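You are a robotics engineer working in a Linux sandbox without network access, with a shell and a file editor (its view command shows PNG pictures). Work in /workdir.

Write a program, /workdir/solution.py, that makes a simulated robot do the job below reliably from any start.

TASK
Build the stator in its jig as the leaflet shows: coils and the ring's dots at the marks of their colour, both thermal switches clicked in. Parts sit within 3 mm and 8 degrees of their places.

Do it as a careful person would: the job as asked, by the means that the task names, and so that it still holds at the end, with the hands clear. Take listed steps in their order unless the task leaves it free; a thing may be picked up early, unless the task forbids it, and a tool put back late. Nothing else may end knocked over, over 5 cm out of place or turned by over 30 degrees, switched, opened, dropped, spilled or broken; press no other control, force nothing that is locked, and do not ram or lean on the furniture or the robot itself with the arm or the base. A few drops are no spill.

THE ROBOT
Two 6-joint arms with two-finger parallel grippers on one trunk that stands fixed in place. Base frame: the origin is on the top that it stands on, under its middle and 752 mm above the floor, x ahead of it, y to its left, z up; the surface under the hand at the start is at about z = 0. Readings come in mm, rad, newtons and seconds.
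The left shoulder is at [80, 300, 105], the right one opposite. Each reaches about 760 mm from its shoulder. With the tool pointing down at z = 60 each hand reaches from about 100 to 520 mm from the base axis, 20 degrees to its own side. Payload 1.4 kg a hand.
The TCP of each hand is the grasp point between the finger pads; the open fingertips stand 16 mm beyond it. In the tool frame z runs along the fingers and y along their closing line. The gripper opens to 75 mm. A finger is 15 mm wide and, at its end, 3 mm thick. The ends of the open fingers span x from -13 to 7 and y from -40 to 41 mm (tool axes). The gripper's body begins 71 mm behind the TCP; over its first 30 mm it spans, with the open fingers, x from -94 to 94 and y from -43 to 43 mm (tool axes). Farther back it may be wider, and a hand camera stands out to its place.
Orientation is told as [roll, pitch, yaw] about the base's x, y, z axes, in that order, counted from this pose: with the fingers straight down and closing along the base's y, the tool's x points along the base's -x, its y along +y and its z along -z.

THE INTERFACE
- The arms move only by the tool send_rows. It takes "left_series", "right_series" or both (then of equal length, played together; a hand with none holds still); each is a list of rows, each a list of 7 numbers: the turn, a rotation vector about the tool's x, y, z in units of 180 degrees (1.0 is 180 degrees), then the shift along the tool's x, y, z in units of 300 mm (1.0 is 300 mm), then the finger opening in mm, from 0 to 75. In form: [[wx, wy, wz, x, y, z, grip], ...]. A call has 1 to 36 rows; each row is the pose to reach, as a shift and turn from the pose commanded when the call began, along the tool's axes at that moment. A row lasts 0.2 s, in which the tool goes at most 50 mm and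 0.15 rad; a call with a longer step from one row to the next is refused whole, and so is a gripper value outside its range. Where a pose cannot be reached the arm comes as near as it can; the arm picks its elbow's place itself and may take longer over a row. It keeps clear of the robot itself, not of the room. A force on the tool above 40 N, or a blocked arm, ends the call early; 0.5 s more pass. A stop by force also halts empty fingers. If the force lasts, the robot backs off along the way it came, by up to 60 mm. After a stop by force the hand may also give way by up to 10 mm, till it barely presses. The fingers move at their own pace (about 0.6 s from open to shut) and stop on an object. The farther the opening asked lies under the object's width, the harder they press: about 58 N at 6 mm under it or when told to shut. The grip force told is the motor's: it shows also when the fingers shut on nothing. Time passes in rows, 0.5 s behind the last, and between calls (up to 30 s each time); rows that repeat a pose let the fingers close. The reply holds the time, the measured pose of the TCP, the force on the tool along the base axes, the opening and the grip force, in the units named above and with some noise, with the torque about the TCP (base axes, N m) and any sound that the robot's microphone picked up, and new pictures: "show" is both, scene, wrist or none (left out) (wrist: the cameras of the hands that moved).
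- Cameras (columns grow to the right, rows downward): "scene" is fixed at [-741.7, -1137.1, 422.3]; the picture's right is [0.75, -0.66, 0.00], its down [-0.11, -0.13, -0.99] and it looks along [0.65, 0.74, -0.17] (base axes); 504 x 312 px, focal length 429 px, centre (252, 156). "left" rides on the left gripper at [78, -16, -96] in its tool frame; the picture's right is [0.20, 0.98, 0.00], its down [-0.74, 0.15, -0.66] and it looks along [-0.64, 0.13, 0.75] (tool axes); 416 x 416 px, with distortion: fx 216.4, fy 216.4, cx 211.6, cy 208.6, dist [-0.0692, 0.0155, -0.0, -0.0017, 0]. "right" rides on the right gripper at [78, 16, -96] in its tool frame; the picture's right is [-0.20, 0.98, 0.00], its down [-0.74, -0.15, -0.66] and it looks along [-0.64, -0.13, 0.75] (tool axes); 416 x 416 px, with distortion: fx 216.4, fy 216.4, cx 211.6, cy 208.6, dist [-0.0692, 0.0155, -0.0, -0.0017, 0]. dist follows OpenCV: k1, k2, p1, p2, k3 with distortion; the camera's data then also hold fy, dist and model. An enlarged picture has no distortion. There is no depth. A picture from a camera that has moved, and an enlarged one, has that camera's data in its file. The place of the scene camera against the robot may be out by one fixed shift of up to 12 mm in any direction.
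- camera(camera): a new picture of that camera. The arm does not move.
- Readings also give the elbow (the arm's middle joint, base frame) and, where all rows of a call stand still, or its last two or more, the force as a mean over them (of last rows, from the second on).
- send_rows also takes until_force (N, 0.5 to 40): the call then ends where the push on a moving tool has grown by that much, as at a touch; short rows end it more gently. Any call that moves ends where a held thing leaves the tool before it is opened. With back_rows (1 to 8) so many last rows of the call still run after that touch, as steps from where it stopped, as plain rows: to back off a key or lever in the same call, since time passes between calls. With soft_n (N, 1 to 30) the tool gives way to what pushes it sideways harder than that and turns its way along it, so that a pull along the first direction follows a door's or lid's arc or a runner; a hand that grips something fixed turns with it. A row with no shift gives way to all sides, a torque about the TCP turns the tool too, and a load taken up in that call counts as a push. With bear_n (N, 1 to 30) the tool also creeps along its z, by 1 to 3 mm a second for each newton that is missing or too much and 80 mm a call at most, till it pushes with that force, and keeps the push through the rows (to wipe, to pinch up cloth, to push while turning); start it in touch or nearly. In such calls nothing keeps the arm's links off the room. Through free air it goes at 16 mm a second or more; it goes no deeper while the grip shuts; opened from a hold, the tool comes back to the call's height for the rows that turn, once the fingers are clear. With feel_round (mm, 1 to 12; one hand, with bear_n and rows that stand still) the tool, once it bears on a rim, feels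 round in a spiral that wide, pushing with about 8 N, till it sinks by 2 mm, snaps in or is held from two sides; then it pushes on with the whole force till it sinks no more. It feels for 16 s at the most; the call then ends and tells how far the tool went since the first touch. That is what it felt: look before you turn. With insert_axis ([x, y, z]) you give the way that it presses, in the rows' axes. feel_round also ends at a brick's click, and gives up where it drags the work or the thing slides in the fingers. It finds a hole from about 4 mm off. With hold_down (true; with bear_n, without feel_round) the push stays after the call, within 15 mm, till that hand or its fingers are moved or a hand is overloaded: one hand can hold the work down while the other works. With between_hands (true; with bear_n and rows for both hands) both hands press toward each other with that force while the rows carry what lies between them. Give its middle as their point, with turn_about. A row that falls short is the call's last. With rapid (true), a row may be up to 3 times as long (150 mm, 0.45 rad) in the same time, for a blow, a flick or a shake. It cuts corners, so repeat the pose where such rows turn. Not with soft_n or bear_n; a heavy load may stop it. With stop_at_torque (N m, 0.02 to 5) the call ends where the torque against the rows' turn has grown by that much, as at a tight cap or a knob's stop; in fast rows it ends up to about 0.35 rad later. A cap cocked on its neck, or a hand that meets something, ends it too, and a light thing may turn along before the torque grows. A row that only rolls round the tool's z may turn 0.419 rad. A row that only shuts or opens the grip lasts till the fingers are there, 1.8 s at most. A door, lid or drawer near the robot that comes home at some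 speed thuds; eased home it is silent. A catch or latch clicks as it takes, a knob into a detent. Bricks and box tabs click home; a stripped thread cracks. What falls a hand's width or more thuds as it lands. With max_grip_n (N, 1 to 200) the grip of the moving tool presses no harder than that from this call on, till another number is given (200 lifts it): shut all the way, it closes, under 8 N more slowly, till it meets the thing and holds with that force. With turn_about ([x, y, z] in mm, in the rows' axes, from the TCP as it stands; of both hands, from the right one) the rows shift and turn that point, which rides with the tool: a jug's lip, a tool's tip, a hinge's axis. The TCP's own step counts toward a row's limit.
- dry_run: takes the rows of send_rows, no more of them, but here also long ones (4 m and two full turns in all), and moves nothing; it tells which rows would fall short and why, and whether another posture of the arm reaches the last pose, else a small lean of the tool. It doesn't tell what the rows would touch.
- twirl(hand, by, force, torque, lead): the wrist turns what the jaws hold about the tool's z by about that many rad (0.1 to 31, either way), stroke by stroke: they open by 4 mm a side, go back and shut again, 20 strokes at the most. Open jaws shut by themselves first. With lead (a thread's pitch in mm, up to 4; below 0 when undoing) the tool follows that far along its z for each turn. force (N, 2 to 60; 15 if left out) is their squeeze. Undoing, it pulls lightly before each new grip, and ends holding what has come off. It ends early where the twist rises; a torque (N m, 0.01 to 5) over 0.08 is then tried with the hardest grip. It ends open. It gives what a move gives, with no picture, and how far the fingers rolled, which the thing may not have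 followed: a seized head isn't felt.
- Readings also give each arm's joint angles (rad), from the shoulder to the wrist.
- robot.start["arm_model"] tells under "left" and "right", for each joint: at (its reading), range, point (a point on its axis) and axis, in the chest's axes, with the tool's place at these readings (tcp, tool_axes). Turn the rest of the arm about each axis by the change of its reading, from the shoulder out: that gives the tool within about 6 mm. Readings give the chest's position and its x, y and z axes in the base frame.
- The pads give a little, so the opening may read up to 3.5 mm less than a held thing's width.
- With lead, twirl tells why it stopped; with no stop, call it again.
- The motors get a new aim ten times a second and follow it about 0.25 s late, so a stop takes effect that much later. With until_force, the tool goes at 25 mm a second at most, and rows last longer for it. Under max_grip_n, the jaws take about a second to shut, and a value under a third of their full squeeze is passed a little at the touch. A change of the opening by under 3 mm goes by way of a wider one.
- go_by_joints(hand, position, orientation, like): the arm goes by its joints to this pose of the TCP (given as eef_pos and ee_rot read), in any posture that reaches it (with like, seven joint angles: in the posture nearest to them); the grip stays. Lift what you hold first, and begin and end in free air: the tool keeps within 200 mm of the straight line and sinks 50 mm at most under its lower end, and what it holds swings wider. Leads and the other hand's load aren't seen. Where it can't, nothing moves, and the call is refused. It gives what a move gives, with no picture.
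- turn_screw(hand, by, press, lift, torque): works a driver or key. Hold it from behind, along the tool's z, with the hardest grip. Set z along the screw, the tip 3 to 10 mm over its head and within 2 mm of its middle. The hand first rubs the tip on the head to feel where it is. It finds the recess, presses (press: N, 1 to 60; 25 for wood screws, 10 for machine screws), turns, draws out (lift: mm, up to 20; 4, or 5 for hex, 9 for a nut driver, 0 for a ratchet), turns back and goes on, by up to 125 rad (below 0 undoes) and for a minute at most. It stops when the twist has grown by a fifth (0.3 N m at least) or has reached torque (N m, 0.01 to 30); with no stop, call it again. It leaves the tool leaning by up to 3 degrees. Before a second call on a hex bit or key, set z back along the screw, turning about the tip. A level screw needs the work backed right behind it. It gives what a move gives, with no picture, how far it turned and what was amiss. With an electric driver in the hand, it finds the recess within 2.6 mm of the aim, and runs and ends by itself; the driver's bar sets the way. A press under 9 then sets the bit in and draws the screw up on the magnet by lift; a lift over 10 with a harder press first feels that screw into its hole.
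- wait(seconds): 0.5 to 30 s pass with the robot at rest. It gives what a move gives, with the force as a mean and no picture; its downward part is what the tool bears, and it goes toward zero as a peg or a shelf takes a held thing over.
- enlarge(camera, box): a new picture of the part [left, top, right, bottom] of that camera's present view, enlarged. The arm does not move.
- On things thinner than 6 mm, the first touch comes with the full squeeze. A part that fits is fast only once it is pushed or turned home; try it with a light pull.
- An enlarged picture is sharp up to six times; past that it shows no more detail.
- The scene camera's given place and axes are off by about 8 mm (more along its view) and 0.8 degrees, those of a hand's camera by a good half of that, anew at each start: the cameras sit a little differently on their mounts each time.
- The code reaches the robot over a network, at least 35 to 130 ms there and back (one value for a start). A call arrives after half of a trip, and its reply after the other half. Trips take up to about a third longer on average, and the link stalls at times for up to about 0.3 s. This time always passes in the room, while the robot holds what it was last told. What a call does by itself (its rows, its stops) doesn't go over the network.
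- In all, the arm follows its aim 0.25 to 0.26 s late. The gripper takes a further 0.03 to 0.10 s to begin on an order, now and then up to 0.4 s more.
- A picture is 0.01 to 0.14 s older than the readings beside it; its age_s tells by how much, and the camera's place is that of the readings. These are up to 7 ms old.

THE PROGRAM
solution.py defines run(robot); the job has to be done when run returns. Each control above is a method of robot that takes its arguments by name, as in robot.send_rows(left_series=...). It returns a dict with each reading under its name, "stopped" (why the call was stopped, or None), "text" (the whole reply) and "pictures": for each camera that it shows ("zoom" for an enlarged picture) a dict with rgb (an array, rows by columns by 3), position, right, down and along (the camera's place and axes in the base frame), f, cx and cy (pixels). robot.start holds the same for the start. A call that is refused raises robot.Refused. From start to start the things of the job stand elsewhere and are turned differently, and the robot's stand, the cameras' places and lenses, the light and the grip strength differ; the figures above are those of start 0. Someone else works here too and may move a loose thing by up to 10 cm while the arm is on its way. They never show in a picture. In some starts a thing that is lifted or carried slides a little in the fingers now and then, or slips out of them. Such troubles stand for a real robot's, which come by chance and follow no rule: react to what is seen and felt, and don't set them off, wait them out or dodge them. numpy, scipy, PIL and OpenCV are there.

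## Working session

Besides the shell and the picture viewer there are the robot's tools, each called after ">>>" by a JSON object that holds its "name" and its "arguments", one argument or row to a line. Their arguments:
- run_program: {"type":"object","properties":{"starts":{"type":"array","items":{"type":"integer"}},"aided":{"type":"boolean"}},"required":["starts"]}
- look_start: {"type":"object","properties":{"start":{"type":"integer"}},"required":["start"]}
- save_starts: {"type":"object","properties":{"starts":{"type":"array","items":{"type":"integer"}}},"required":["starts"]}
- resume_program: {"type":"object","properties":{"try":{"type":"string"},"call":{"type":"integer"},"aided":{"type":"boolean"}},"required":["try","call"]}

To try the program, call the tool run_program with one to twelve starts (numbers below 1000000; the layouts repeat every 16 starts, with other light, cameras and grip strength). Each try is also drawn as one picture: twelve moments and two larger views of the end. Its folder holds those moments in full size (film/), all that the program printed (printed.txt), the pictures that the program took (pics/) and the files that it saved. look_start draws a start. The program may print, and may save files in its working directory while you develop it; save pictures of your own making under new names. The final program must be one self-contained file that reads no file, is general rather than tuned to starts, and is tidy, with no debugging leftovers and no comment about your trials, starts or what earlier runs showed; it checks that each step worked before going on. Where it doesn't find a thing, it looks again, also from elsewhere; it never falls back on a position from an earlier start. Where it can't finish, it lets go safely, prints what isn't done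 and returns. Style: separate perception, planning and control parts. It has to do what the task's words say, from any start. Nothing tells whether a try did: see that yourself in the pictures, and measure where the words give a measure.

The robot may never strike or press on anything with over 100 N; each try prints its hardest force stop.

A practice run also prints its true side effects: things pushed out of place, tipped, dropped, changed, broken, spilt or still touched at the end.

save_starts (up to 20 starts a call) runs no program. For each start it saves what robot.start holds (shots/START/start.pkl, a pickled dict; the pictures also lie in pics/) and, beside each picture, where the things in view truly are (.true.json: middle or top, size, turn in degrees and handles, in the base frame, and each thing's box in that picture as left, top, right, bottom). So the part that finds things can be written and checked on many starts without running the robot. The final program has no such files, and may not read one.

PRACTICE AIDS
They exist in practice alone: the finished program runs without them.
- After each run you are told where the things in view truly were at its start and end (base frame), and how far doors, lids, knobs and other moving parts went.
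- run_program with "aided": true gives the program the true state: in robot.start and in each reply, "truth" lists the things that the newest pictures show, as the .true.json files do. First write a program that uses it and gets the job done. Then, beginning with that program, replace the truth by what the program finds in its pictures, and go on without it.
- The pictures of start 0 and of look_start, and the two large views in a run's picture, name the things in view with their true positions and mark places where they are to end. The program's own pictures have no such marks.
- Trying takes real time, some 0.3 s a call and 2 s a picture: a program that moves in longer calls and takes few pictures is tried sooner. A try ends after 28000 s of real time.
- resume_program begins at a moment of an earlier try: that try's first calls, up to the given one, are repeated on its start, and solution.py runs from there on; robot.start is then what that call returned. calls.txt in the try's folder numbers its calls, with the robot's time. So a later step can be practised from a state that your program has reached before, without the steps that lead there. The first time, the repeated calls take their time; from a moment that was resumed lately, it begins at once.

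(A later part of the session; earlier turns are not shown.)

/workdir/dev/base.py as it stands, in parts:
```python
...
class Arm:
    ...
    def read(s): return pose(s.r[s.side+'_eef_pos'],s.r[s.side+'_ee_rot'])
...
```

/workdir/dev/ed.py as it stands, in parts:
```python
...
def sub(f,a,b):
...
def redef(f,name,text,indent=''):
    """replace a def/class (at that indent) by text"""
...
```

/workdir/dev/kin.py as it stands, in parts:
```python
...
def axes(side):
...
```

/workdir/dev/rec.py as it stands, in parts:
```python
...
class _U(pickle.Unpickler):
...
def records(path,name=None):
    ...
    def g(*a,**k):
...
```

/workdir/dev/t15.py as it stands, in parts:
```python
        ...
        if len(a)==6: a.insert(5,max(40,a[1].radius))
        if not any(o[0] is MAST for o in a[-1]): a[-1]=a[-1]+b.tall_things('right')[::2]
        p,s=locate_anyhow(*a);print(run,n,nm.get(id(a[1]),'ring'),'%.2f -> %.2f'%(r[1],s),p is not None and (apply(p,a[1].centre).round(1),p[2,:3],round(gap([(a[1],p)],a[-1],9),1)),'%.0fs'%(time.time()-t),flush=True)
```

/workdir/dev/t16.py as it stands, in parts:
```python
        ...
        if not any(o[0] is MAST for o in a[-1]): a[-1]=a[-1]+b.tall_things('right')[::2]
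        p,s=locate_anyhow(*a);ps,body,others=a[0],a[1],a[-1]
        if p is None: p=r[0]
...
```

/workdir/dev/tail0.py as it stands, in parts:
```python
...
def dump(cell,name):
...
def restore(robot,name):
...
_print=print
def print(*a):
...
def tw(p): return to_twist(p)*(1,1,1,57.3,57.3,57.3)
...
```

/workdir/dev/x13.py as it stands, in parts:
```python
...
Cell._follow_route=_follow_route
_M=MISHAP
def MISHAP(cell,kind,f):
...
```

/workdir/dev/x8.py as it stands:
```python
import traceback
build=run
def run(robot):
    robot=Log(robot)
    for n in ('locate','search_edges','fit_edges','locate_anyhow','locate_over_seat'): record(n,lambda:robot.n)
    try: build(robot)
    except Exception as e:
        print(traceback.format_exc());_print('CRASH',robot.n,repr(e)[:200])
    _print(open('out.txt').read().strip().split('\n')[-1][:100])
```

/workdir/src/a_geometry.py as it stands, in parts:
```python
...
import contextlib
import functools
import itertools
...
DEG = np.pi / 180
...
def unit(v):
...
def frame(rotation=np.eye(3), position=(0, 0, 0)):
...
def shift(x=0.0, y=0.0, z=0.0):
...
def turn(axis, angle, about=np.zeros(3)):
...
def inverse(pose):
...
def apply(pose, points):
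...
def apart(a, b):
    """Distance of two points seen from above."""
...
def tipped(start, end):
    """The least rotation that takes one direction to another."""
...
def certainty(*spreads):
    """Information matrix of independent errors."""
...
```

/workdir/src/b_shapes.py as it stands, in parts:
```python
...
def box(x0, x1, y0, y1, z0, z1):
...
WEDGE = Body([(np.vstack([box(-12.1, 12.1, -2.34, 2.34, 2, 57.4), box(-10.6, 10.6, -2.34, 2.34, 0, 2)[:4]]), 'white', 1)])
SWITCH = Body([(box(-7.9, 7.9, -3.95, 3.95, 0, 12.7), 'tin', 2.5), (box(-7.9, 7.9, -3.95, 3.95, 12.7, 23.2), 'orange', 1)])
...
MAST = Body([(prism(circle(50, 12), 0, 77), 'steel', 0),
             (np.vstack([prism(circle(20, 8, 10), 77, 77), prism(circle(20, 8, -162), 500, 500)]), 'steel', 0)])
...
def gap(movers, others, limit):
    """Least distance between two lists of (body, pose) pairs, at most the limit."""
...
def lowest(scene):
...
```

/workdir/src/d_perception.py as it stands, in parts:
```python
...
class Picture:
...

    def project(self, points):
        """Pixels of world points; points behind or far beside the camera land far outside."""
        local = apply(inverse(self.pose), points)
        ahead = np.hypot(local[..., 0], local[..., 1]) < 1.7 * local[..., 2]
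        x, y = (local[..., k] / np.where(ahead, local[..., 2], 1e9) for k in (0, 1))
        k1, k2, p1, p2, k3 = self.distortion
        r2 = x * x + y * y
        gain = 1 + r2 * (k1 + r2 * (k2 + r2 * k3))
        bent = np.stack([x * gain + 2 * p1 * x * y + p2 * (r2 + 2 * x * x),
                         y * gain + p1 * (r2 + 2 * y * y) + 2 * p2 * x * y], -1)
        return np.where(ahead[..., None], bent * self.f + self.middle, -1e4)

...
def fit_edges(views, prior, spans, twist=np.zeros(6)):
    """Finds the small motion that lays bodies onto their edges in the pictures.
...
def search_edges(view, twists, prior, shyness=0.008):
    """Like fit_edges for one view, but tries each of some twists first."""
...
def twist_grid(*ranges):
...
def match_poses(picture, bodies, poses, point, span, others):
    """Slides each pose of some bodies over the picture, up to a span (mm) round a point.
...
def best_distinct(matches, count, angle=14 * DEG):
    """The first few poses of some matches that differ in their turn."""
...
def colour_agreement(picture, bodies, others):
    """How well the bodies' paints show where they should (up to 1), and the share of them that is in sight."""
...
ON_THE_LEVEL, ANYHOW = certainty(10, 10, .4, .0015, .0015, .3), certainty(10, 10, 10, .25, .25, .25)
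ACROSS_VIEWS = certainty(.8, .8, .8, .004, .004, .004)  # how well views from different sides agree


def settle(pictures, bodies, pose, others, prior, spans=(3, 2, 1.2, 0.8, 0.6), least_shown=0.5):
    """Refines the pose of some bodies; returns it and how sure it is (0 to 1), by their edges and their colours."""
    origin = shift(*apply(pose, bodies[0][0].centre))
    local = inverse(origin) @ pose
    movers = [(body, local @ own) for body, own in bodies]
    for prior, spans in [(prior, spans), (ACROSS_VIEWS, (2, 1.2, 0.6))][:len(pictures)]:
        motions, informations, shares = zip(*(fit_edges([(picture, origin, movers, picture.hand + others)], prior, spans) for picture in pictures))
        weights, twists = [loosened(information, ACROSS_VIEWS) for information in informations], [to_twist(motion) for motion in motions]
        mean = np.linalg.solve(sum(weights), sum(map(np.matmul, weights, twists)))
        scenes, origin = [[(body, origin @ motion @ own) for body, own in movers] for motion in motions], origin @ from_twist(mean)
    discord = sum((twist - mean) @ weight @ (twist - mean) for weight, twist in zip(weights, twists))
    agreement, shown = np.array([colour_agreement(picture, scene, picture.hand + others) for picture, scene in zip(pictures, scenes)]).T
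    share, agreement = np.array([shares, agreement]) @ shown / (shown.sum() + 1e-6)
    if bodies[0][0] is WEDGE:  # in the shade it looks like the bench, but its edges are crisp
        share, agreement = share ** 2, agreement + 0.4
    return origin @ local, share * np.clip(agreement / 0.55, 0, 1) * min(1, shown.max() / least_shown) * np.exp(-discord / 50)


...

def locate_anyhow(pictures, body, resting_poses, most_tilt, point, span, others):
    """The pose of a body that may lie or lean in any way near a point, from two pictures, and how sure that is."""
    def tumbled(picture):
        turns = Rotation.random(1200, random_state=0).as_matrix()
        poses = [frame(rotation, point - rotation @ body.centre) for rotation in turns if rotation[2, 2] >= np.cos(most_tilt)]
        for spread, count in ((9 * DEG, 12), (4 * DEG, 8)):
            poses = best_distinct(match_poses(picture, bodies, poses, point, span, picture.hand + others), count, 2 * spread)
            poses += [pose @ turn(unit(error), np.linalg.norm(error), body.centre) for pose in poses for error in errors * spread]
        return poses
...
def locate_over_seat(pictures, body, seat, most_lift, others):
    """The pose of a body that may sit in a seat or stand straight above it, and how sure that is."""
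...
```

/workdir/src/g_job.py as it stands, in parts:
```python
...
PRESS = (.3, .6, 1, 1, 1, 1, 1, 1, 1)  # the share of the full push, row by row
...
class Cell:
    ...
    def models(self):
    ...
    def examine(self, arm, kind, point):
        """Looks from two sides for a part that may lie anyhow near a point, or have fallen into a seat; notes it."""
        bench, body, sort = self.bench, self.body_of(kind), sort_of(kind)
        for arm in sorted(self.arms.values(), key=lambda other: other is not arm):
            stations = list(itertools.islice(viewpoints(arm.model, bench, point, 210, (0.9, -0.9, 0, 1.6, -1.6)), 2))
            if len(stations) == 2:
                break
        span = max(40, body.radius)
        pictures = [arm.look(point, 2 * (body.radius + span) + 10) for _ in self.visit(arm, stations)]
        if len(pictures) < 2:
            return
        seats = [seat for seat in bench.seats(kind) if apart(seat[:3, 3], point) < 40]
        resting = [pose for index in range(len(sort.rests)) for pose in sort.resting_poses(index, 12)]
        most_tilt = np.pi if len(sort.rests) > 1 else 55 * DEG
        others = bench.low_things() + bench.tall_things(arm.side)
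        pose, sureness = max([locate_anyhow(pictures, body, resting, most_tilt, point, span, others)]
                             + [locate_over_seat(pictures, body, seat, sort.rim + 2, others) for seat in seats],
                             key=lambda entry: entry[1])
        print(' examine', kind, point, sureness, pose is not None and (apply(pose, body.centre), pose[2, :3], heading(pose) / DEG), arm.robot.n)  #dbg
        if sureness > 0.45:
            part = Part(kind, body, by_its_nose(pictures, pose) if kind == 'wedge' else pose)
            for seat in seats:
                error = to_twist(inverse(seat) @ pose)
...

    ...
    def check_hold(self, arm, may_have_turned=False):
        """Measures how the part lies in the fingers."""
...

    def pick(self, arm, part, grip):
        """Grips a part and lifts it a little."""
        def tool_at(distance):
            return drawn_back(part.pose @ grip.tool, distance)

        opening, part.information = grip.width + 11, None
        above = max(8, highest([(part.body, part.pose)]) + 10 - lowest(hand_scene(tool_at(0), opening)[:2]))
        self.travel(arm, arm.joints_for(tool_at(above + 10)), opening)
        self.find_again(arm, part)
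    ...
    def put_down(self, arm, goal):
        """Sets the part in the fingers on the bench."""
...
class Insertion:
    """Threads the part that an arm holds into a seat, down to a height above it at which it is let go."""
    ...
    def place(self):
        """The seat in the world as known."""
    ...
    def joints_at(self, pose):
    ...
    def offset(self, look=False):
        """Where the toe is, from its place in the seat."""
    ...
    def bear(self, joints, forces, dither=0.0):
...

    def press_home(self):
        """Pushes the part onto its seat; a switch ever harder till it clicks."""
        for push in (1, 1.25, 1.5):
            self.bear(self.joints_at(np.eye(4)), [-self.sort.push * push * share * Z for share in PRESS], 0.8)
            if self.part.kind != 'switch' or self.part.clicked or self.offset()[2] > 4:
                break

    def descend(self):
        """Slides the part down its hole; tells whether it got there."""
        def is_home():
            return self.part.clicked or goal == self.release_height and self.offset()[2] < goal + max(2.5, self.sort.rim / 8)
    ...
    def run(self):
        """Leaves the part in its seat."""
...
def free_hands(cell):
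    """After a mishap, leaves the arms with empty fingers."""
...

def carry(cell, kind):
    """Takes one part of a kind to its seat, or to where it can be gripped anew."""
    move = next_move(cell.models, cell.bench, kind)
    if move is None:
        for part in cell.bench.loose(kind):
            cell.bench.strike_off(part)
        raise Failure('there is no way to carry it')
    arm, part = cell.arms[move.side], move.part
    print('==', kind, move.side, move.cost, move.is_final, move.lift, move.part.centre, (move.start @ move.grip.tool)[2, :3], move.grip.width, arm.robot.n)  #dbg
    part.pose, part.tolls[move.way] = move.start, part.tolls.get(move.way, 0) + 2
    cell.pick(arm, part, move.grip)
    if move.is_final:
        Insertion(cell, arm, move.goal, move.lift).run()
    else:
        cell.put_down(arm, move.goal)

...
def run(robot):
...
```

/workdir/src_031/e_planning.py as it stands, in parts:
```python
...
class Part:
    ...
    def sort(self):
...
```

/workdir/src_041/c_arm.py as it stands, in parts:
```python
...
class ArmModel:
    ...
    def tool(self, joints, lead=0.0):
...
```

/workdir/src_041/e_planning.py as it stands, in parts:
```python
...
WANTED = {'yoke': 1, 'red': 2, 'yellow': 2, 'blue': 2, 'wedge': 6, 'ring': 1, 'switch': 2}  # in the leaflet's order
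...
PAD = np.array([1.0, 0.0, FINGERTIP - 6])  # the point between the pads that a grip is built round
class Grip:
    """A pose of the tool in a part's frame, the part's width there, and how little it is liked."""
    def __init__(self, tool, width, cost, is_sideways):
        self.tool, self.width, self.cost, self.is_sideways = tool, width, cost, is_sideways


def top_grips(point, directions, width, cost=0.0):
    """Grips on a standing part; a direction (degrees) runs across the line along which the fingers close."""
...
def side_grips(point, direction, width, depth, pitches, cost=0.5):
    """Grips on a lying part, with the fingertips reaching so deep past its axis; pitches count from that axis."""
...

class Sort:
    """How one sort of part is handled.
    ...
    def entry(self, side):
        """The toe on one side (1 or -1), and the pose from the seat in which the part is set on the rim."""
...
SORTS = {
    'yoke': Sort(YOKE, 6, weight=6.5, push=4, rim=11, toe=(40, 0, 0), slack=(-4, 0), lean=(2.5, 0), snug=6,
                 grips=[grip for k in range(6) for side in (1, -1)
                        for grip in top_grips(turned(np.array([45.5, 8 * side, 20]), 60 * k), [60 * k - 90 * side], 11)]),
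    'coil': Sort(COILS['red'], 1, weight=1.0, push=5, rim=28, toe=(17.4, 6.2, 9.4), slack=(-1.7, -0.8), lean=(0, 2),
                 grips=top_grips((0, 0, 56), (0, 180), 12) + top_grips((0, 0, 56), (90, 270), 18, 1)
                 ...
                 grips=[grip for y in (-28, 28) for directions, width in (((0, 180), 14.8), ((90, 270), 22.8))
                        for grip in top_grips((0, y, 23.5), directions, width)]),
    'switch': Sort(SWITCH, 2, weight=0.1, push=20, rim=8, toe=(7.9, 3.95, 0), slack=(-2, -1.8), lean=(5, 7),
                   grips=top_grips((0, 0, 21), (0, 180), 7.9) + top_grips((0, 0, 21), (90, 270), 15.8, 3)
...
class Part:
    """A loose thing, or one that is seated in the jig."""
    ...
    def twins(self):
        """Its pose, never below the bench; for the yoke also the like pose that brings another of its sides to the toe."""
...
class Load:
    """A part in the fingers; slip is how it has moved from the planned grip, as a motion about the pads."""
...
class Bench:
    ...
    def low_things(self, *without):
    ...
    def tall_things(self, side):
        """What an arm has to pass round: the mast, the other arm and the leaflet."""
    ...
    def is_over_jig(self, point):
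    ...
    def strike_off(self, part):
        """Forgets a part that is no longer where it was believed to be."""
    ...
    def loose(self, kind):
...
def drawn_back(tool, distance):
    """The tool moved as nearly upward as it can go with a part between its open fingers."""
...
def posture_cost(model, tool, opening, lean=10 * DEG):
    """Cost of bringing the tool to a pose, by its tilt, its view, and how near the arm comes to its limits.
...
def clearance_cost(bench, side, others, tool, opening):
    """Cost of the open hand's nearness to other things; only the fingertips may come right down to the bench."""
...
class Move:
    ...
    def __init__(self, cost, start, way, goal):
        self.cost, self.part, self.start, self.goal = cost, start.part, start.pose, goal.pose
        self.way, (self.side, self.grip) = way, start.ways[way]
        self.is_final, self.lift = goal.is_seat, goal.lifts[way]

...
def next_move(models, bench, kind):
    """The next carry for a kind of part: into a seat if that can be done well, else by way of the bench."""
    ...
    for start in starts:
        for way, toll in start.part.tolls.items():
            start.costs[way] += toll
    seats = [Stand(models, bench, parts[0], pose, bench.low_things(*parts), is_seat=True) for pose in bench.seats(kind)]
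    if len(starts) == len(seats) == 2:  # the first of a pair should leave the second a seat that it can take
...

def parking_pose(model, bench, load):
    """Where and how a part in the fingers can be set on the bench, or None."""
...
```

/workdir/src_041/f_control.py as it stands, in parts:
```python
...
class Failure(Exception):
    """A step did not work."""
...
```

```bash
cd /workdir && cat > dev/do.py <<'E'
exec(open('/workdir/dev/ed.py').read())
sub('d_perception.py','''ACROSS_VIEWS = certainty(.8, .8, .8, .004, .004, .004)  # how well views from different sides agree
''','')
redef('d_perception.py','settle','''
def settle(pictures, bodies, pose, others, prior, spans=(3, 2, 1.2, 0.8, 0.6), least_shown=0.5):
    """Refines the pose of some bodies; returns it and how sure it is (0 to 1), by their edges and their colours."""
    origin = shift(*apply(pose, bodies[0][0].centre))
    movers = [(body, inverse(origin) @ pose @ own) for body, own in bodies]
    motion, _, share = fit_edges([(picture, origin, movers, picture.hand + others) for picture in pictures], prior, spans)
    pose = origin @ motion @ inverse(origin) @ pose
    placed = [(body, pose @ own) for body, own in bodies]
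    agreement, shown = np.array([colour_agreement(picture, placed, picture.hand + others) for picture in pictures]).T
    if bodies[0][0] is WEDGE:  # in the shade it looks like the bench, but its edges are crisp
        share, agreement = share ** 2, agreement + 0.4
    return pose, share * np.clip(agreement @ shown / (shown.sum() + 1e-6) / 0.55, 0, 1) * min(1, shown.max() / least_shown)
''')
redef('d_perception.py','locate_anyhow','''
def locate_anyhow(pictures, body, resting_poses, most_tilt, point, span, low_things, tall_things):
    """The pose of a body that may lie or lean in any way near a point, from two pictures, and how sure that is."""
    def stirred(pose, spread):
        return [pose @ turn(unit(error), np.linalg.norm(error), body.centre) for error in errors * spread]

    def tumbled(picture):
        turns = Rotation.random(1200, random_state=0).as_matrix()
        poses = [frame(rotation, point - rotation @ body.centre) for rotation in turns if rotation[2, 2] >= np.cos(most_tilt)]
        for spread, count in ((9 * DEG, 12), (4 * DEG, 8)):
            poses = best_distinct(match_poses(picture, bodies, poses, point, span, picture.hand + others), count, 2 * spread)
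            poses += [near for pose in poses for near in stirred(pose, spread)]
        return poses

    def refined(pose, first, second):
        """(sureness, pose, pictures): the second picture gives the depth, and is shifted to agree with the first."""
        pose, sureness = settle([first], bodies, pose, others, ANYHOW)
        if sureness < 0.25:
            return 0.0, pose, (first, second)
        origin = shift(*apply(pose, body.centre))
        sight, other_sight = unit(origin[:3, 3] - [first.eye, second.eye])
        aside, twists = unit(np.cross(sight, other_sight)), twist_grid(np.arange(-25, 25, 0.7), np.arange(-2, 2.1), 0, 0, 0, 0)
        twists[:, :3] = twists[:, :2] @ [sight, aside]
        view = second, origin, [(body, inverse(origin) @ pose)], second.hand + others
        found = search_edges(view, twists, certainty(8, 8, 8, .03, .03, .03))[0][:3, 3]
        pair = first, second.shifted(-np.clip(found @ aside, -2.5, 2.5) * aside)
        pose, sureness = settle(pair, bodies, shift(*found @ sight * sight) @ pose, others, ANYHOW, (2, 1.2, 0.8, 0.6))
        is_borne = -2.2 < gap([(body, pose)], low_things, lowest([(body, pose)]) + 1) < 4
        return sureness * (is_borne and apart(apply(pose, body.centre), point) < 1.5 * span), pose, pair

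    bodies, errors, others = [(body, np.eye(4))], np.random.default_rng(0).normal(size=(20, 3)), low_things + tall_things
    results = []
    for poses_for in (lambda picture: resting_poses, tumbled):
        for first, second in itertools.permutations(pictures):
            matches = match_poses(first, bodies, poses_for(first), point, span, first.hand + others)
            results += [refined(start, first, second) for start in best_distinct(matches, 5)]
        sureness, pose, pair = max(results, key=lambda entry: entry[0])
        if 0.15 < sureness < 0.75:
            results += [refined(start, *pictures[::(-1) ** k]) for k, start in enumerate(stirred(pose, 6 * DEG))]
            sureness, pose, pair = max(results, key=lambda entry: entry[0])
        if sureness > 0.7:
            break
    down = max((-rest[2, :3] for rest in resting_poses), key=lambda down: -pose[2, :3] @ down)
    if sureness and -pose[2, :3] @ down > np.cos(7 * DEG):
        level = pose @ shift(*body.centre) @ frame(tipped(down, -pose[2, :3])) @ shift(*-body.centre)
        return max((pose, sureness - 0.06), settle(pair, bodies, level, others, ON_THE_LEVEL), key=lambda entry: entry[1])
    return pose, sureness
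''')
sub('d_perception.py','''    def project(self, points):''','''    def shifted(self, step):
        """The same picture, taken as from a step aside."""
        picture = copy.copy(self)
        picture.pose, picture.eye = shift(*step) @ self.pose, self.eye + step
        return picture

    def project(self, points):''')
sub('a_geometry.py','import functools','import copy\nimport functools')
sub('g_job.py','''        others = bench.low_things() + bench.tall_things(arm.side)
        pose, sureness = max([locate_anyhow(pictures, body, resting, most_tilt, point, span, others)]
                             + [locate_over_seat(pictures, body, seat, sort.rim + 2, others) for seat in seats],''','''        low, tall = bench.low_things(), bench.tall_things(arm.side)
        pose, sureness = max([locate_anyhow(pictures, body, resting, most_tilt, point, span, low, tall)]
                             + [locate_over_seat(pictures, body, seat, sort.rim + 2, low) for seat in seats],''')
import re
for f in ('t15','t16','t17'):
    s=open(f'/workdir/dev/{f}.py').read()
    s=s.replace("if not any(o[0] is MAST for o in a[-1]): a[-1]=a[-1]+b.tall_things('right')[::2]","if len(a)==7: a[-1:]=[a[-1][:next((i for i,o in enumerate(a[-1]) if o[0] is MAST),None)],b.tall_things('right')[::2]]").replace('gap([(a[1],p)],a[-1],9)','gap([(a[1],p)],a[-2],9)').replace('a[0],a[1],a[-1]','a[0],a[1],a[-1]+a[-2]')
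    open(f'/workdir/dev/{f}.py','w').write(s)
E
python3 dev/do.py; cat > dev/reg.sh <<'E'
(python3 dev/t15.py "{'042_start8':None,'042_start7':None,'041_start6':None,'041_start11':[117,159,242,272,421,439,483,563,574,511,525]}" > /tmp/a.txt &  python3 dev/t15.py "{'041_start12':[261,355,383,387,407,446,552,560,617,379,637]}" > /tmp/b.txt; wait); cat /tmp/a.txt /tmp/b.txt | sed 's/array//g;s/np.float64//' | cut -c1-200
E
sh dev/reg.sh
```

```text
042_start8 579 switch 0.49 -> 0.72 (([441.1, -73.8,   3.5]), ([ 0., -1.,  0.]), 9) 6s
042_start8 585 switch 0.55 -> 0.72 (([440.9, -73.6,   3.5]), ([ 0., -1.,  0.]), 9) 6s
042_start8 591 switch 0.07 -> 0.72 (([441.7, -73.7,   2.9]), ([ 0., -1.,  0.]), 9) 7s
042_start7 253 coil 0.85 -> 0.85 (([231.5, 350.2,  30.9]), ([-0.,  0.,  1.]), 9) 3s
041_start6 512 switch 0.82 -> 0.78 (([ 129.1, -234.9,   12.9]), ([-0., -0.,  1.]), 9) 2s
041_start6 518 switch 0.81 -> 0.86 (([ 129.3, -235. ,   12.1]), ([-0., -0.,  1.]), 9) 2s
041_start11 117 yoke 0.69 -> 0.71 (([381.5, 192.3,  13.8]), ([-0., -0.,  1.]), 9) 11s
041_start11 159 coil 0.73 -> 0.75 (([278.3,  97.3,  40.9]), ([-0., -0.,  1.]), (1.3)) 4s
041_start11 242 coil 0.58 -> 0.69 (([375.6, 249.2,  12.6]), ([0.48, 0.88, 0.  ]), 9) 9s
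041_start11 272 coil 0.64 -> 0.68 (([375.5, 249.1,  12.7]), ([0.48, 0.88, 0.  ]), 9) 9s
041_start11 421 wedge 0.17 -> 0.86 (([ 458.2, -287.7,   15.3]), ([-1.  , -0.  , -0.07]), (0.1)) 1s
041_start11 439 wedge 0.00 -> 0.90 (([537.8, -28.3,  10.4]), ([-0.66, -0.75, -0.05]), 9) 5s
041_start11 483 wedge 0.14 -> 0.85 (([ 458. , -287.7,   15.1]), ([-1.  , -0.  , -0.07]), (-0.0)) 2s
041_start11 511 wedge 0.26 -> 0.00 (([-91.3, 523.8,  29.9]), ([0.03, 0.  , 1.  ]), 9) 4s
041_start11 525 wedge 0.30 -> 0.00 (([-101.2,  187.3,   19.4]), ([-0.02, -0.98,  0.21]), 9) 3s
041_start11 563 wedge 0.16 -> 0.86 (([ 458. , -287.5,   15.3]), ([-1.  , -0.  , -0.07]), (-0.0)) 5s
041_start11 574 wedge 0.68 -> 0.00 (([ 415.8, -217.5,    2.3]), ([ 0., -1.,  0.]), (-1.1)) 4s
041_start12 261 coil 0.76 -> 0.76 (([321.8, 230.7,  15. ]), ([-0.91, -0.4 ,  0.  ]), 9) 2s
041_start12 355 wedge 0.47 -> 0.68 (([344.9, -43.8,  56.2]), ([-0.94,  0.02, -0.34]), (-0.4)) 12s
041_start12 379 wedge 0.06 -> 0.00 (([ 411. , -222.2,   21.4]), ([0.02, 0.06, 1.  ]), (-6.3)) 6s
041_start12 383 wedge 0.52 -> 0.00 (([ 406.5, -264.8,   33.2]), ([-0., -0.,  1.]), (-6.9)) 5s
041_start12 387 wedge 0.00 -> 0.00 (([306.1, -80.7,  28.7]), ([0., 0., 1.]), (-3.8)) 5s
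041_start12 407 wedge 0.42 -> 0.00 (([ 409. , -227.1,    1.5]), ([ 0.01, -1.  ,  0.08]), (-2.2)) 6s
041_start12 446 wedge 0.36 -> 0.00 (([-99. ,  97.6,  -3. ]), ([ 0.02, -1.  , -0.07]), 9) 5s
041_start12 552 wedge 0.46 -> 0.77 (([345.2, -43.5,  54.9]), ([0.94, 0.03, 0.35]), (-0.5)) 7s
041_start12 560 wedge 0.56 -> 0.00 (([ 408.1, -225.3,   31.2]), ([ 0.01, -0.  ,  1.  ]), (-7.0)) 7s
041_start12 617 wedge 0.27 -> 0.16 (([-66.8,  56.1,  12.6]), ([ 0.67, -0.74,  0.08]), 9) 6s
041_start12 637 wedge 0.07 -> 0.09 (([ 407.9, -370.5,   42.1]), ([ 0.87, -0.15,  0.46]), (0.5)) 7s
```

```bash
cd /workdir && cat > dev/do.py <<'E'
exec(open('/workdir/dev/ed.py').read())
sub('d_perception.py','''        return sureness * (is_borne and apart(apply(pose, body.centre), point) < 1.5 * span), pose, pair
''','''        is_free = gap([(body, pose)], tall_things, 8) >= 8  # the leaflet's margin looks much like a wedge
        return sureness * (is_borne and is_free and apart(apply(pose, body.centre), point) < 1.5 * span), pose, pair
''')
E
python3 dev/do.py; python3 dev/t15.py "{'041_start11':[432,439,444,463,468,489,495,500,504]}" | sed 's/array//g;s/np.float64//'; python3 - <<'E'
exec(open('/workdir/dev/sl.py').read())
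print({k:(len(s.all_grips),len(s.grips)) for k,s in SORTS.items()})
E
```

```text
041_start11 432 wedge 0.00 -> 0.00 (([ 392.8, -213.3,   13.4]), ([-0.98,  0.18, -0.01]), (-7.3)) 4s
041_start11 439 wedge 0.00 -> 0.00 (([ 556.1, -136.3,   16.3]), ([-0.98,  0.22,  0.02]), 9) 5s
041_start11 444 wedge 0.00 -> 0.00 (([162.1, -73.7,  12. ]), ([-0.97, -0.07, -0.25]), (-2.5)) 4s
041_start11 463 wedge 0.00 -> 0.00 (([-143.6,  -86.7,   -6.5]), ([-0.04, -1.  , -0.  ]), 9) 3s
041_start11 468 wedge 0.00 -> 0.00 (([-100.8,  111.6,   15.4]), ([ 0.06, -0.98,  0.21]), 9) 3s
041_start11 489 wedge 0.00 -> 0.00 (([ 400.4, -198.2,   28.7]), ([0., 0., 1.]), (-7.3)) 3s
041_start11 495 wedge 0.00 -> 0.00 (([-48.4, -54.2,  40.3]), ([0.01, 0.08, 1.  ]), 9) 3s
041_start11 500 wedge 0.00 -> 0.00 (([-126.8,   71.1,    2.3]), ([ 0.01, -0.99, -0.15]), 9) 3s
041_start11 504 wedge 0.00 -> 0.00 (([-177.8,  222.5,   10.1]), ([ 0.1 , -0.99,  0.03]), 9) 3s
{'yoke': (132, 84), 'coil': (148, 133), 'wedge': (168, 168), 'ring': (88, 88), 'switch': (148, 148)}
```

```bash
cd /workdir && cat > dev/do.py <<'E'
exec(open('/workdir/dev/ed.py').read())
sub('e_planning.py','''class Sort:''','''def box_grips(body):
    """Grips from all sides, and at all places along it, on a part that is shaped like a box."""
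    halves, grips = np.ptp(body.corners, axis=0) / 2, []
    for order in map(list, itertools.permutations(range(3))):
        (deep, wide, long), axes = halves[order], np.eye(3)[:, order]
        axes[:, 0] *= np.linalg.det(axes)
        for along in np.linspace(5 - long, long - 5, int(long / 5.5)) if long > 11 else [0]:
            grips += [Grip(frame(axes, body.centre) @ grip.tool, grip.width, grip.cost, True)
                      for grip in side_grips((0, 0, along), 0, 2 * wide, min(deep - 0.7, 10 - deep), range(48, 133, 7))]
    return grips


class Sort:''')
sub('e_planning.py','''def parking_pose(''','''def rescue(models, bench, part):
    """For a part that no usual grip gets at: an arm, a grip and a skew of the hand that do; or None."""
    grips = part.sort.grips + (box_grips(part.body) if part.body in (WEDGE, SWITCH) else [])
    others, pose, options = bench.low_things(part), part.twins[0], []
    for side, grip, angle in itertools.product(models, grips, (0, 11, -11, 22, -22)):
        skewed = inverse(pose @ grip.tool) @ turn(Z, angle * DEG, apply(pose @ grip.tool, PAD)) @ pose @ grip.tool
        cost = posture_cost(models[side], pose @ grip.tool @ skewed, grip.width + 10) + abs(angle) / 10 + part.tolls.get((side, grip.key), 0)
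        options += [(cost, side, grip, skewed)] * bool(cost < np.inf)
    best, least = None, np.inf
    for cost, side, grip, skewed in sorted(options, key=lambda option: option[0]):
        if cost < least and (cost := cost + clearance_cost(bench, side, others, pose @ grip.tool @ skewed, grip.width + 10)) < least:
            best, least = (side, grip, skewed), cost
    return best


def parking_pose(''')
sub('e_planning.py','''        self.tool, self.width, self.cost, self.is_sideways = tool, width, cost, is_sideways
''','''        self.tool, self.width, self.cost, self.is_sideways = tool, width, cost, is_sideways
        self.key = width, *np.round(apply(tool, PAD) / 8), tool[:3, 1].sum() > 0  # the same for grips that are much alike
''')
sub('e_planning.py','''        for way, toll in start.part.tolls.items():
            start.costs[way] += toll
''','''        start.costs += [start.part.tolls.get((side, grip.key), 0) for side, grip in start.ways]
''')
sub('e_planning.py','''        self.way, (self.side, self.grip) = way, start.ways[way]
''','''        self.side, self.grip = start.ways[way]
''')
redef('g_job.py','carry','''
def carry(cell, kind):
    """Takes one part of a kind to its seat, or to where it can be gripped anew."""
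    move = next_move(cell.models, cell.bench, kind)
    if move is None:
        return dislodge(cell, kind)
    arm, part = cell.arms[move.side], move.part
    print('==', kind, move.side, move.cost, move.is_final, move.lift, move.part.centre, (move.start @ move.grip.tool)[2, :3], move.grip.width, arm.robot.n)  #dbg
    part.pose = move.start
    cell.pick(arm, part, move.grip)
    if move.is_final:
        Insertion(cell, arm, move.goal, move.lift).run()
    else:
        cell.put_down(arm, move.goal)
''')
sub('g_job.py','''def carry(cell, kind):''','''def dislodge(cell, kind):
    """Moves a part that lies hemmed in to a free place."""
    part = max(cell.bench.loose(kind), key=lambda part: cell.bench.is_over_jig(part.centre))
    way = rescue(cell.models, cell.bench, part)
    if way is None:
        cell.bench.strike_off(part)
        raise Failure('there is no way to carry it')
    side, grip, skewed = way
    print('== rescue', kind, side, part.centre, (part.pose @ grip.tool)[2, :3], grip.width, tw(skewed), cell.arms[side].robot.n)  #dbg
    part.pose = part.twins[0]
    cell.pick(cell.arms[side], part, grip, skewed)
    free_hands(cell)


def carry(cell, kind):''')
sub('g_job.py','''    def pick(self, arm, part, grip):
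        """Grips a part and lifts it a little."""
        def tool_at(distance):
            return drawn_back(part.pose @ grip.tool, distance)

        opening, part.information = grip.width + 11, None
''','''    def pick(self, arm, part, grip, skewed=np.eye(4)):
        """Grips a part and lifts it a little; the hand may come skewed against the grip."""
        def tool_at(distance):
            return drawn_back(part.pose @ grip.tool @ skewed, distance)

        opening, part.information = grip.width + 11, None
        part.tolls[arm.side, grip.key] = part.tolls.get((arm.side, grip.key), 0) + 1
''')
redef('g_job.py','press_home','''
    def press_home(self):
        """Pushes the part onto its seat; a switch, once it is surely in its socket, ever harder till it clicks."""
        for push in (0.25, 1, 1.25, 1.5) if self.part.kind == 'switch' else (1,):
            self.bear(self.joints_at(np.eye(4)), [-self.sort.push * push * share * Z for share in PRESS], 0.8)
            if self.part.clicked or self.offset()[2] > 4:
                break
        if self.part.kind == 'switch' and not self.part.clicked:
            self.cell.check_hold(self.arm, may_have_turned=True)
''','    ')
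sub('e_planning.py','weight=0.1, push=20, rim=8,','weight=0.1, push=20, rim=7.3,')
sub('e_planning.py','top_grips((0, y, 23.5)','top_grips((0, y, 24.3)')
E
python3 dev/do.py; cat > /tmp/t.py <<'E'
exec(open('/workdir/dev/sl.py').read())
cell=restore(None,'/workdir/runs/042_start8/state573.pkl');b=cell.bench
for name,n,a,k,r in records('/workdir/runs/042_start8','locate_anyhow'):
    if n==585: pose=r[0]
p=Part('switch',SWITCH,pose);b.parts.append(p)
t=time.time();side,g,sk=rescue(cell.models,b,p);print(side,g.width,(pose@g.tool@sk)[:3],tw(sk),time.time()-t)
print(len(box_grips(WEDGE)),len(box_grips(SWITCH)))
t=time.time();goal=parking_pose(cell.models[side],b,Load(p,g,np.eye(4)));print(goal,time.time()-t)
p.pose=goal;m=next_move(cell.models,b,'switch');print(m.cost,m.is_final,m.side,m.goal,time.time()-t)
E
python3 /tmp/t.py
```

```text
right 23.2 [[  0.02  -1.    -0.   441.63]
 [ -1.    -0.02  -0.   -73.89]
 [  0.     0.    -1.    14.59]] [ 0. -0.  0.  0. -0.  0.] 1.4990818500518799
832 416
[[ -0.     0.     1.   188.4 ]
 [ -1.    -0.    -0.   -60.  ]
 [  0.    -1.     0.     3.95]
 [  0.     0.     0.     1.  ]] 0.2669980525970459
16.88826872029785 False right [[   0.     -0.     -1.    331.6 ]
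 [   1.      0.      0.   -180.  ]
 [   0.     -1.      0.      3.95]
 [   0.      0.      0.      1.  ]] 8.861178159713745
```

```bash
cd /workdir && cat > dev/do.py <<'E'
exec(open('/workdir/dev/ed.py').read())
sub('e_planning.py','''width, *np.round(apply(tool, PAD) / 8), tool[:3, 1].sum() > 0  # the same for grips that are much alike''','''width, *np.round(apply(tool, PAD) / 8), *np.round(2 * tool[:3, 1:3].ravel())  # the same for like grips''')
sub('g_job.py','part.tolls.get((arm.side, grip.key), 0) + 1','part.tolls.get((arm.side, grip.key), 0) + 2')
E
python3 dev/do.py; python3 - <<'E'
s=open('/workdir/dev/x13.py').read()
s=s[:s.index('_M=MISHAP')]+'''_M=MISHAP;_LOST={}
def MISHAP(cell,kind,f):
    global _BAD
    if 'own drop' in str(f): return dump(cell,'state%d.pkl'%cell.arms['left'].robot.n)
    _BAD=0;_M(cell,kind,f)
    if 'nowhere' in str(f) or 'no way' in str(f):
        _LOST[kind]=_LOST.get(kind,0)+(1 if 'nowhere' in str(f) else 0.5)
        if _LOST[kind]>=1:
            _LOST[kind]=0;WANTED[kind]-=1;cell.bench.losses=[l for l in cell.bench.losses if l[0]!=kind];_print('GIVEN UP',kind);print('GIVEN UP',kind)
            if kind in('yoke','ring'): raise SystemError('dev abort')
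'''
open('/workdir/dev/x13.py','w').write(s)
E
cat > dev/cfg.py <<'E'
SEED=0;SPAN=(0.15,1.1)
DROPS={s:dict(wedge=3,ring=1,switch=2) for s in (96,99,101,109)}
E
./mk.sh dev/cfg.py dev/x13.py dev/x8.py
```

```text
(no output)
```

>>> {"name": "run_program", "arguments": {
  "starts": [96,99,101,109]
}}

```text
start 96: the program ran to its end; ended at 2234 s after 862 calls; force stops 0; side effects: none; picture: runs/043_start96/film.png
truly, at the start (base frame, mm): stator yoke middle [411.0, 198.0, 14.0], turned -94.0 degrees; red coil middle [177.0, 90.0, 32.0], turned 35.0 degrees; slot wedge middle [400.0, -130.0, 33.0], turned 0.0 degrees; yellow coil middle [402.0, 425.0, 32.0], turned 76.0 degrees; slot wedge middle [400.0, -166.0, 33.0], turned 0.0 degrees; blue coil middle [204.0, 248.0, 32.0], turned 138.0 degrees; slot wedge middle [400.0, -202.0, 33.0], turned 0.0 degrees; red coil middle [397.0, 333.0, 32.0], turned -31.0 degrees; slot wedge middle [400.0, -238.0, 33.0], turned 0.0 degrees; yellow coil middle [280.0, 263.0, 32.0], turned -1.0 degrees; slot wedge middle [400.0, -274.0, 33.0], turned 0.0 degrees; blue coil middle [330.0, 326.0, 32.0], turned 78.0 degrees; slot wedge middle [400.0, -310.0, 33.0], turned 0.0 degrees; link ring middle [188.0, -112.0, 12.0], turned -120.0 degrees; thermal switch middle [288.0, -163.0, 12.0], turned -88.0 degrees; thermal switch middle [293.0, -284.0, 12.0], turned 45.0 degrees
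truly, at the end (base frame, mm): stator yoke middle [330.0, 40.0, 31.0], turned -149.0 degrees; red coil middle [330.0, 73.0, 40.0], turned 91.0 degrees; slot wedge middle [400.0, -129.0, 33.0], turned 0.0 degrees; yellow coil middle [358.0, 24.0, 40.0], turned -29.0 degrees; blue coil middle [359.0, 57.0, 40.0], turned 31.0 degrees; red coil middle [330.0, 8.0, 40.0], turned -89.0 degrees; slot wedge middle [313.0, 68.0, 37.0], turned 120.0 degrees; yellow coil middle [302.0, 56.0, 40.0], turned 150.0 degrees; blue coil middle [302.0, 24.0, 40.0], turned -150.0 degrees; slot wedge middle [346.0, 69.0, 37.0], turned -119.0 degrees; link ring middle [215.0, -110.0, 12.0], turned 52.0 degrees; thermal switch middle [288.0, -163.0, 12.0], turned -88.0 degrees; thermal switch middle [293.0, -284.0, 12.0], turned 45.0 degrees; wire spool middle [720.0, 420.0, 50.0], turned -125.0 degrees; wire spool middle [690.0, 560.0, 50.0], turned -70.0 degrees
607 wedge it is nowhere to be seen [('r', array([ 477., -412.,  153.]))]
GIVEN UP wedge
862 ring it is nowhere to be seen [('l', array([476., 412., 153.]))]
GIVEN UP ring
CRASH 862 SystemError('dev abort')
SystemError: dev abort

start 99: the program ran to its end; ended at 1712 s after 705 calls; force stops 0; side effects: none; picture: runs/043_start99/film.png
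truly, at the start (base frame, mm): stator yoke middle [411.0, 163.0, 14.0], turned -95.0 degrees; red coil middle [299.0, 171.0, 32.0], turned -113.0 degrees; slot wedge middle [400.0, -180.0, 33.0], turned 0.0 degrees; yellow coil middle [279.0, 304.0, 32.0], turned -120.0 degrees; slot wedge middle [400.0, -216.0, 33.0], turned 0.0 degrees; blue coil middle [156.0, 277.0, 32.0], turned 70.0 degrees; slot wedge middle [400.0, -252.0, 33.0], turned 0.0 degrees; red coil middle [449.0, 271.0, 32.0], turned -143.0 degrees; slot wedge middle [400.0, -288.0, 33.0], turned 0.0 degrees; yellow coil middle [224.0, 144.0, 32.0], turned -157.0 degrees; slot wedge middle [400.0, -324.0, 33.0], turned 0.0 degrees; blue coil middle [352.0, 298.0, 32.0], turned 170.0 degrees; slot wedge middle [400.0, -360.0, 33.0], turned 0.0 degrees; link ring middle [198.0, -117.0, 12.0], turned -121.0 degrees; thermal switch middle [314.0, -165.0, 12.0], turned 7.0 degrees; thermal switch middle [279.0, -296.0, 12.0], turned -35.0 degrees
truly, at the end (base frame, mm): stator yoke middle [330.0, -10.0, 31.0], turned -150.0 degrees; red coil middle [331.0, -42.0, 40.0], turned -90.0 degrees; yellow coil middle [302.0, 7.0, 40.0], turned 151.0 degrees; blue coil middle [358.0, 7.0, 40.0], turned 30.0 degrees; red coil middle [330.0, 22.0, 40.0], turned 90.0 degrees; yellow coil middle [358.0, -26.0, 40.0], turned -30.0 degrees; blue coil middle [302.0, -27.0, 40.0], turned -150.0 degrees; link ring middle [331.0, -10.0, 72.0], turned -88.0 degrees; thermal switch middle [359.0, -10.0, 88.0], turned -88.0 degrees; thermal switch middle [303.0, -11.0, 88.0], turned 90.0 degrees
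the stator is built

start 101: the program ran to its end; ended at 1816 s after 690 calls; force stops 0; side effects: none; picture: runs/043_start101/film.png
truly, at the start (base frame, mm): stator yoke middle [390.0, 284.0, 14.0], turned -16.0 degrees; slot wedge middle [400.0, -80.0, 33.0], turned 0.0 degrees; yellow coil middle [498.0, 439.0, 32.0], turned -176.0 degrees; slot wedge middle [400.0, -116.0, 33.0], turned 0.0 degrees; blue coil middle [226.0, 406.0, 32.0], turned -142.0 degrees; slot wedge middle [400.0, -152.0, 33.0], turned 0.0 degrees; red coil middle [393.0, 439.0, 32.0], turned -107.0 degrees; slot wedge middle [400.0, -188.0, 33.0], turned 0.0 degrees; yellow coil middle [239.0, 301.0, 32.0], turned -15.0 degrees; slot wedge middle [400.0, -224.0, 33.0], turned 0.0 degrees; blue coil middle [233.0, 536.0, 32.0], turned 28.0 degrees; slot wedge middle [400.0, -260.0, 33.0], turned 0.0 degrees; link ring middle [208.0, -23.0, 12.0], turned -56.0 degrees; thermal switch middle [334.0, -197.0, 12.0], turned 63.0 degrees; leaflet middle [624.0, 139.0, 133.0], turned -88.0 degrees; wire spool middle [700.0, -370.0, 50.0], turned -82.0 degrees
truly, at the end (base frame, mm): stator yoke middle [330.0, 91.0, 31.0], turned -90.0 degrees; red coil middle [330.0, 58.0, 40.0], turned -91.0 degrees; slot wedge middle [297.0, 90.0, 37.0], turned 178.0 degrees; yellow coil middle [302.0, 106.0, 40.0], turned 147.0 degrees; blue coil middle [302.0, 74.0, 40.0], turned -150.0 degrees; slot wedge middle [314.0, 62.0, 37.0], turned 60.0 degrees; red coil middle [330.0, 123.0, 40.0], turned 90.0 degrees; slot wedge middle [345.0, 63.0, 37.0], turned -61.0 degrees; yellow coil middle [358.0, 74.0, 40.0], turned -30.0 degrees; slot wedge middle [314.0, 118.0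, 37.0], turned -62.0 degrees; link ring middle [258.0, -11.0, 12.0], turned -87.0 degrees; thermal switch middle [220.0, -115.0, 12.0], turned 137.0 degrees; thermal switch middle [334.0, -197.0, 12.0], turned 63.0 degrees; wire spool middle [700.0, -370.0, 50.0], turned -82.0 degrees
501 wedge stopped in row 17 (left hand): the held thing left the tool; the commanded pose is now the [('l', array([308., 236., 143.]))]
690 ring it is nowhere to be seen [('r', array([ 475., -410.,  146.]))]
GIVEN UP ring
CRASH 690 SystemError('dev abort')
SystemError: dev abort

start 109: the program ran to its end; ended at 1967 s after 792 calls; force stops 0; side effects: none; picture: runs/043_start109/film.png
truly, at the start (base frame, mm): stator yoke middle [370.0, 185.0, 14.0], turned -173.0 degrees; slot wedge middle [400.0, -130.0, 33.0], turned 0.0 degrees; yellow coil middle [264.0, 388.0, 32.0], turned 107.0 degrees; slot wedge middle [400.0, -166.0, 33.0], turned 0.0 degrees; blue coil middle [302.0, 302.0, 32.0], turned -11.0 degrees; slot wedge middle [400.0, -202.0, 33.0], turned 0.0 degrees; red coil middle [368.0, 293.0, 32.0], turned 92.0 degrees; slot wedge middle [400.0, -238.0, 33.0], turned 0.0 degrees; yellow coil middle [77.0, 141.0, 32.0], turned -177.0 degrees; slot wedge middle [400.0, -274.0, 33.0], turned 0.0 degrees; blue coil middle [272.0, 488.0, 32.0], turned -42.0 degrees; slot wedge middle [400.0, -310.0, 33.0], turned 0.0 degrees; link ring middle [174.0, -105.0, 12.0], turned -134.0 degrees; thermal switch middle [485.0, -347.0, 12.0], turned -77.0 degrees; leaflet middle [612.0, 57.0, 133.0], turned -77.0 degrees; wire spool middle [700.0, -420.0, 50.0], turned -82.0 degrees
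truly, at the end (base frame, mm): stator yoke middle [330.0, 40.0, 31.0], turned 150.0 degrees; slot wedge middle [346.0, 67.0, 37.0], turned 60.0 degrees; blue coil middle [358.0, 56.0, 40.0], turned 31.0 degrees; red coil middle [330.0, 7.0, 40.0], turned -90.0 degrees; slot wedge middle [346.0, 12.0, 37.0], turned -60.0 degrees; yellow coil middle [302.0, 56.0, 40.0], turned 150.0 degrees; slot wedge middle [298.0, 40.0, 37.0], turned -180.0 degrees; blue coil middle [303.0, 23.0, 40.0], turned -152.0 degrees; slot wedge middle [315.0, 11.0, 37.0], turned 60.0 degrees; link ring middle [331.0, 40.0, 72.0], turned -90.0 degrees; thermal switch middle [303.0, 40.0, 88.0], turned 90.0 degrees; thermal switch middle [359.0, 40.0, 88.0], turned 89.0 degrees
509 wedge it is not where it was [('r', array([298., -99.,  49.]))]
664 switch no grip [('l', array([347., -98.,  44.]))]
668 switch it has shifted [('r', array([341., -93.,  56.]))]
728 switch it is not where it was [('l', array([ 340., -110.,   52.]))]
the stator is built
```

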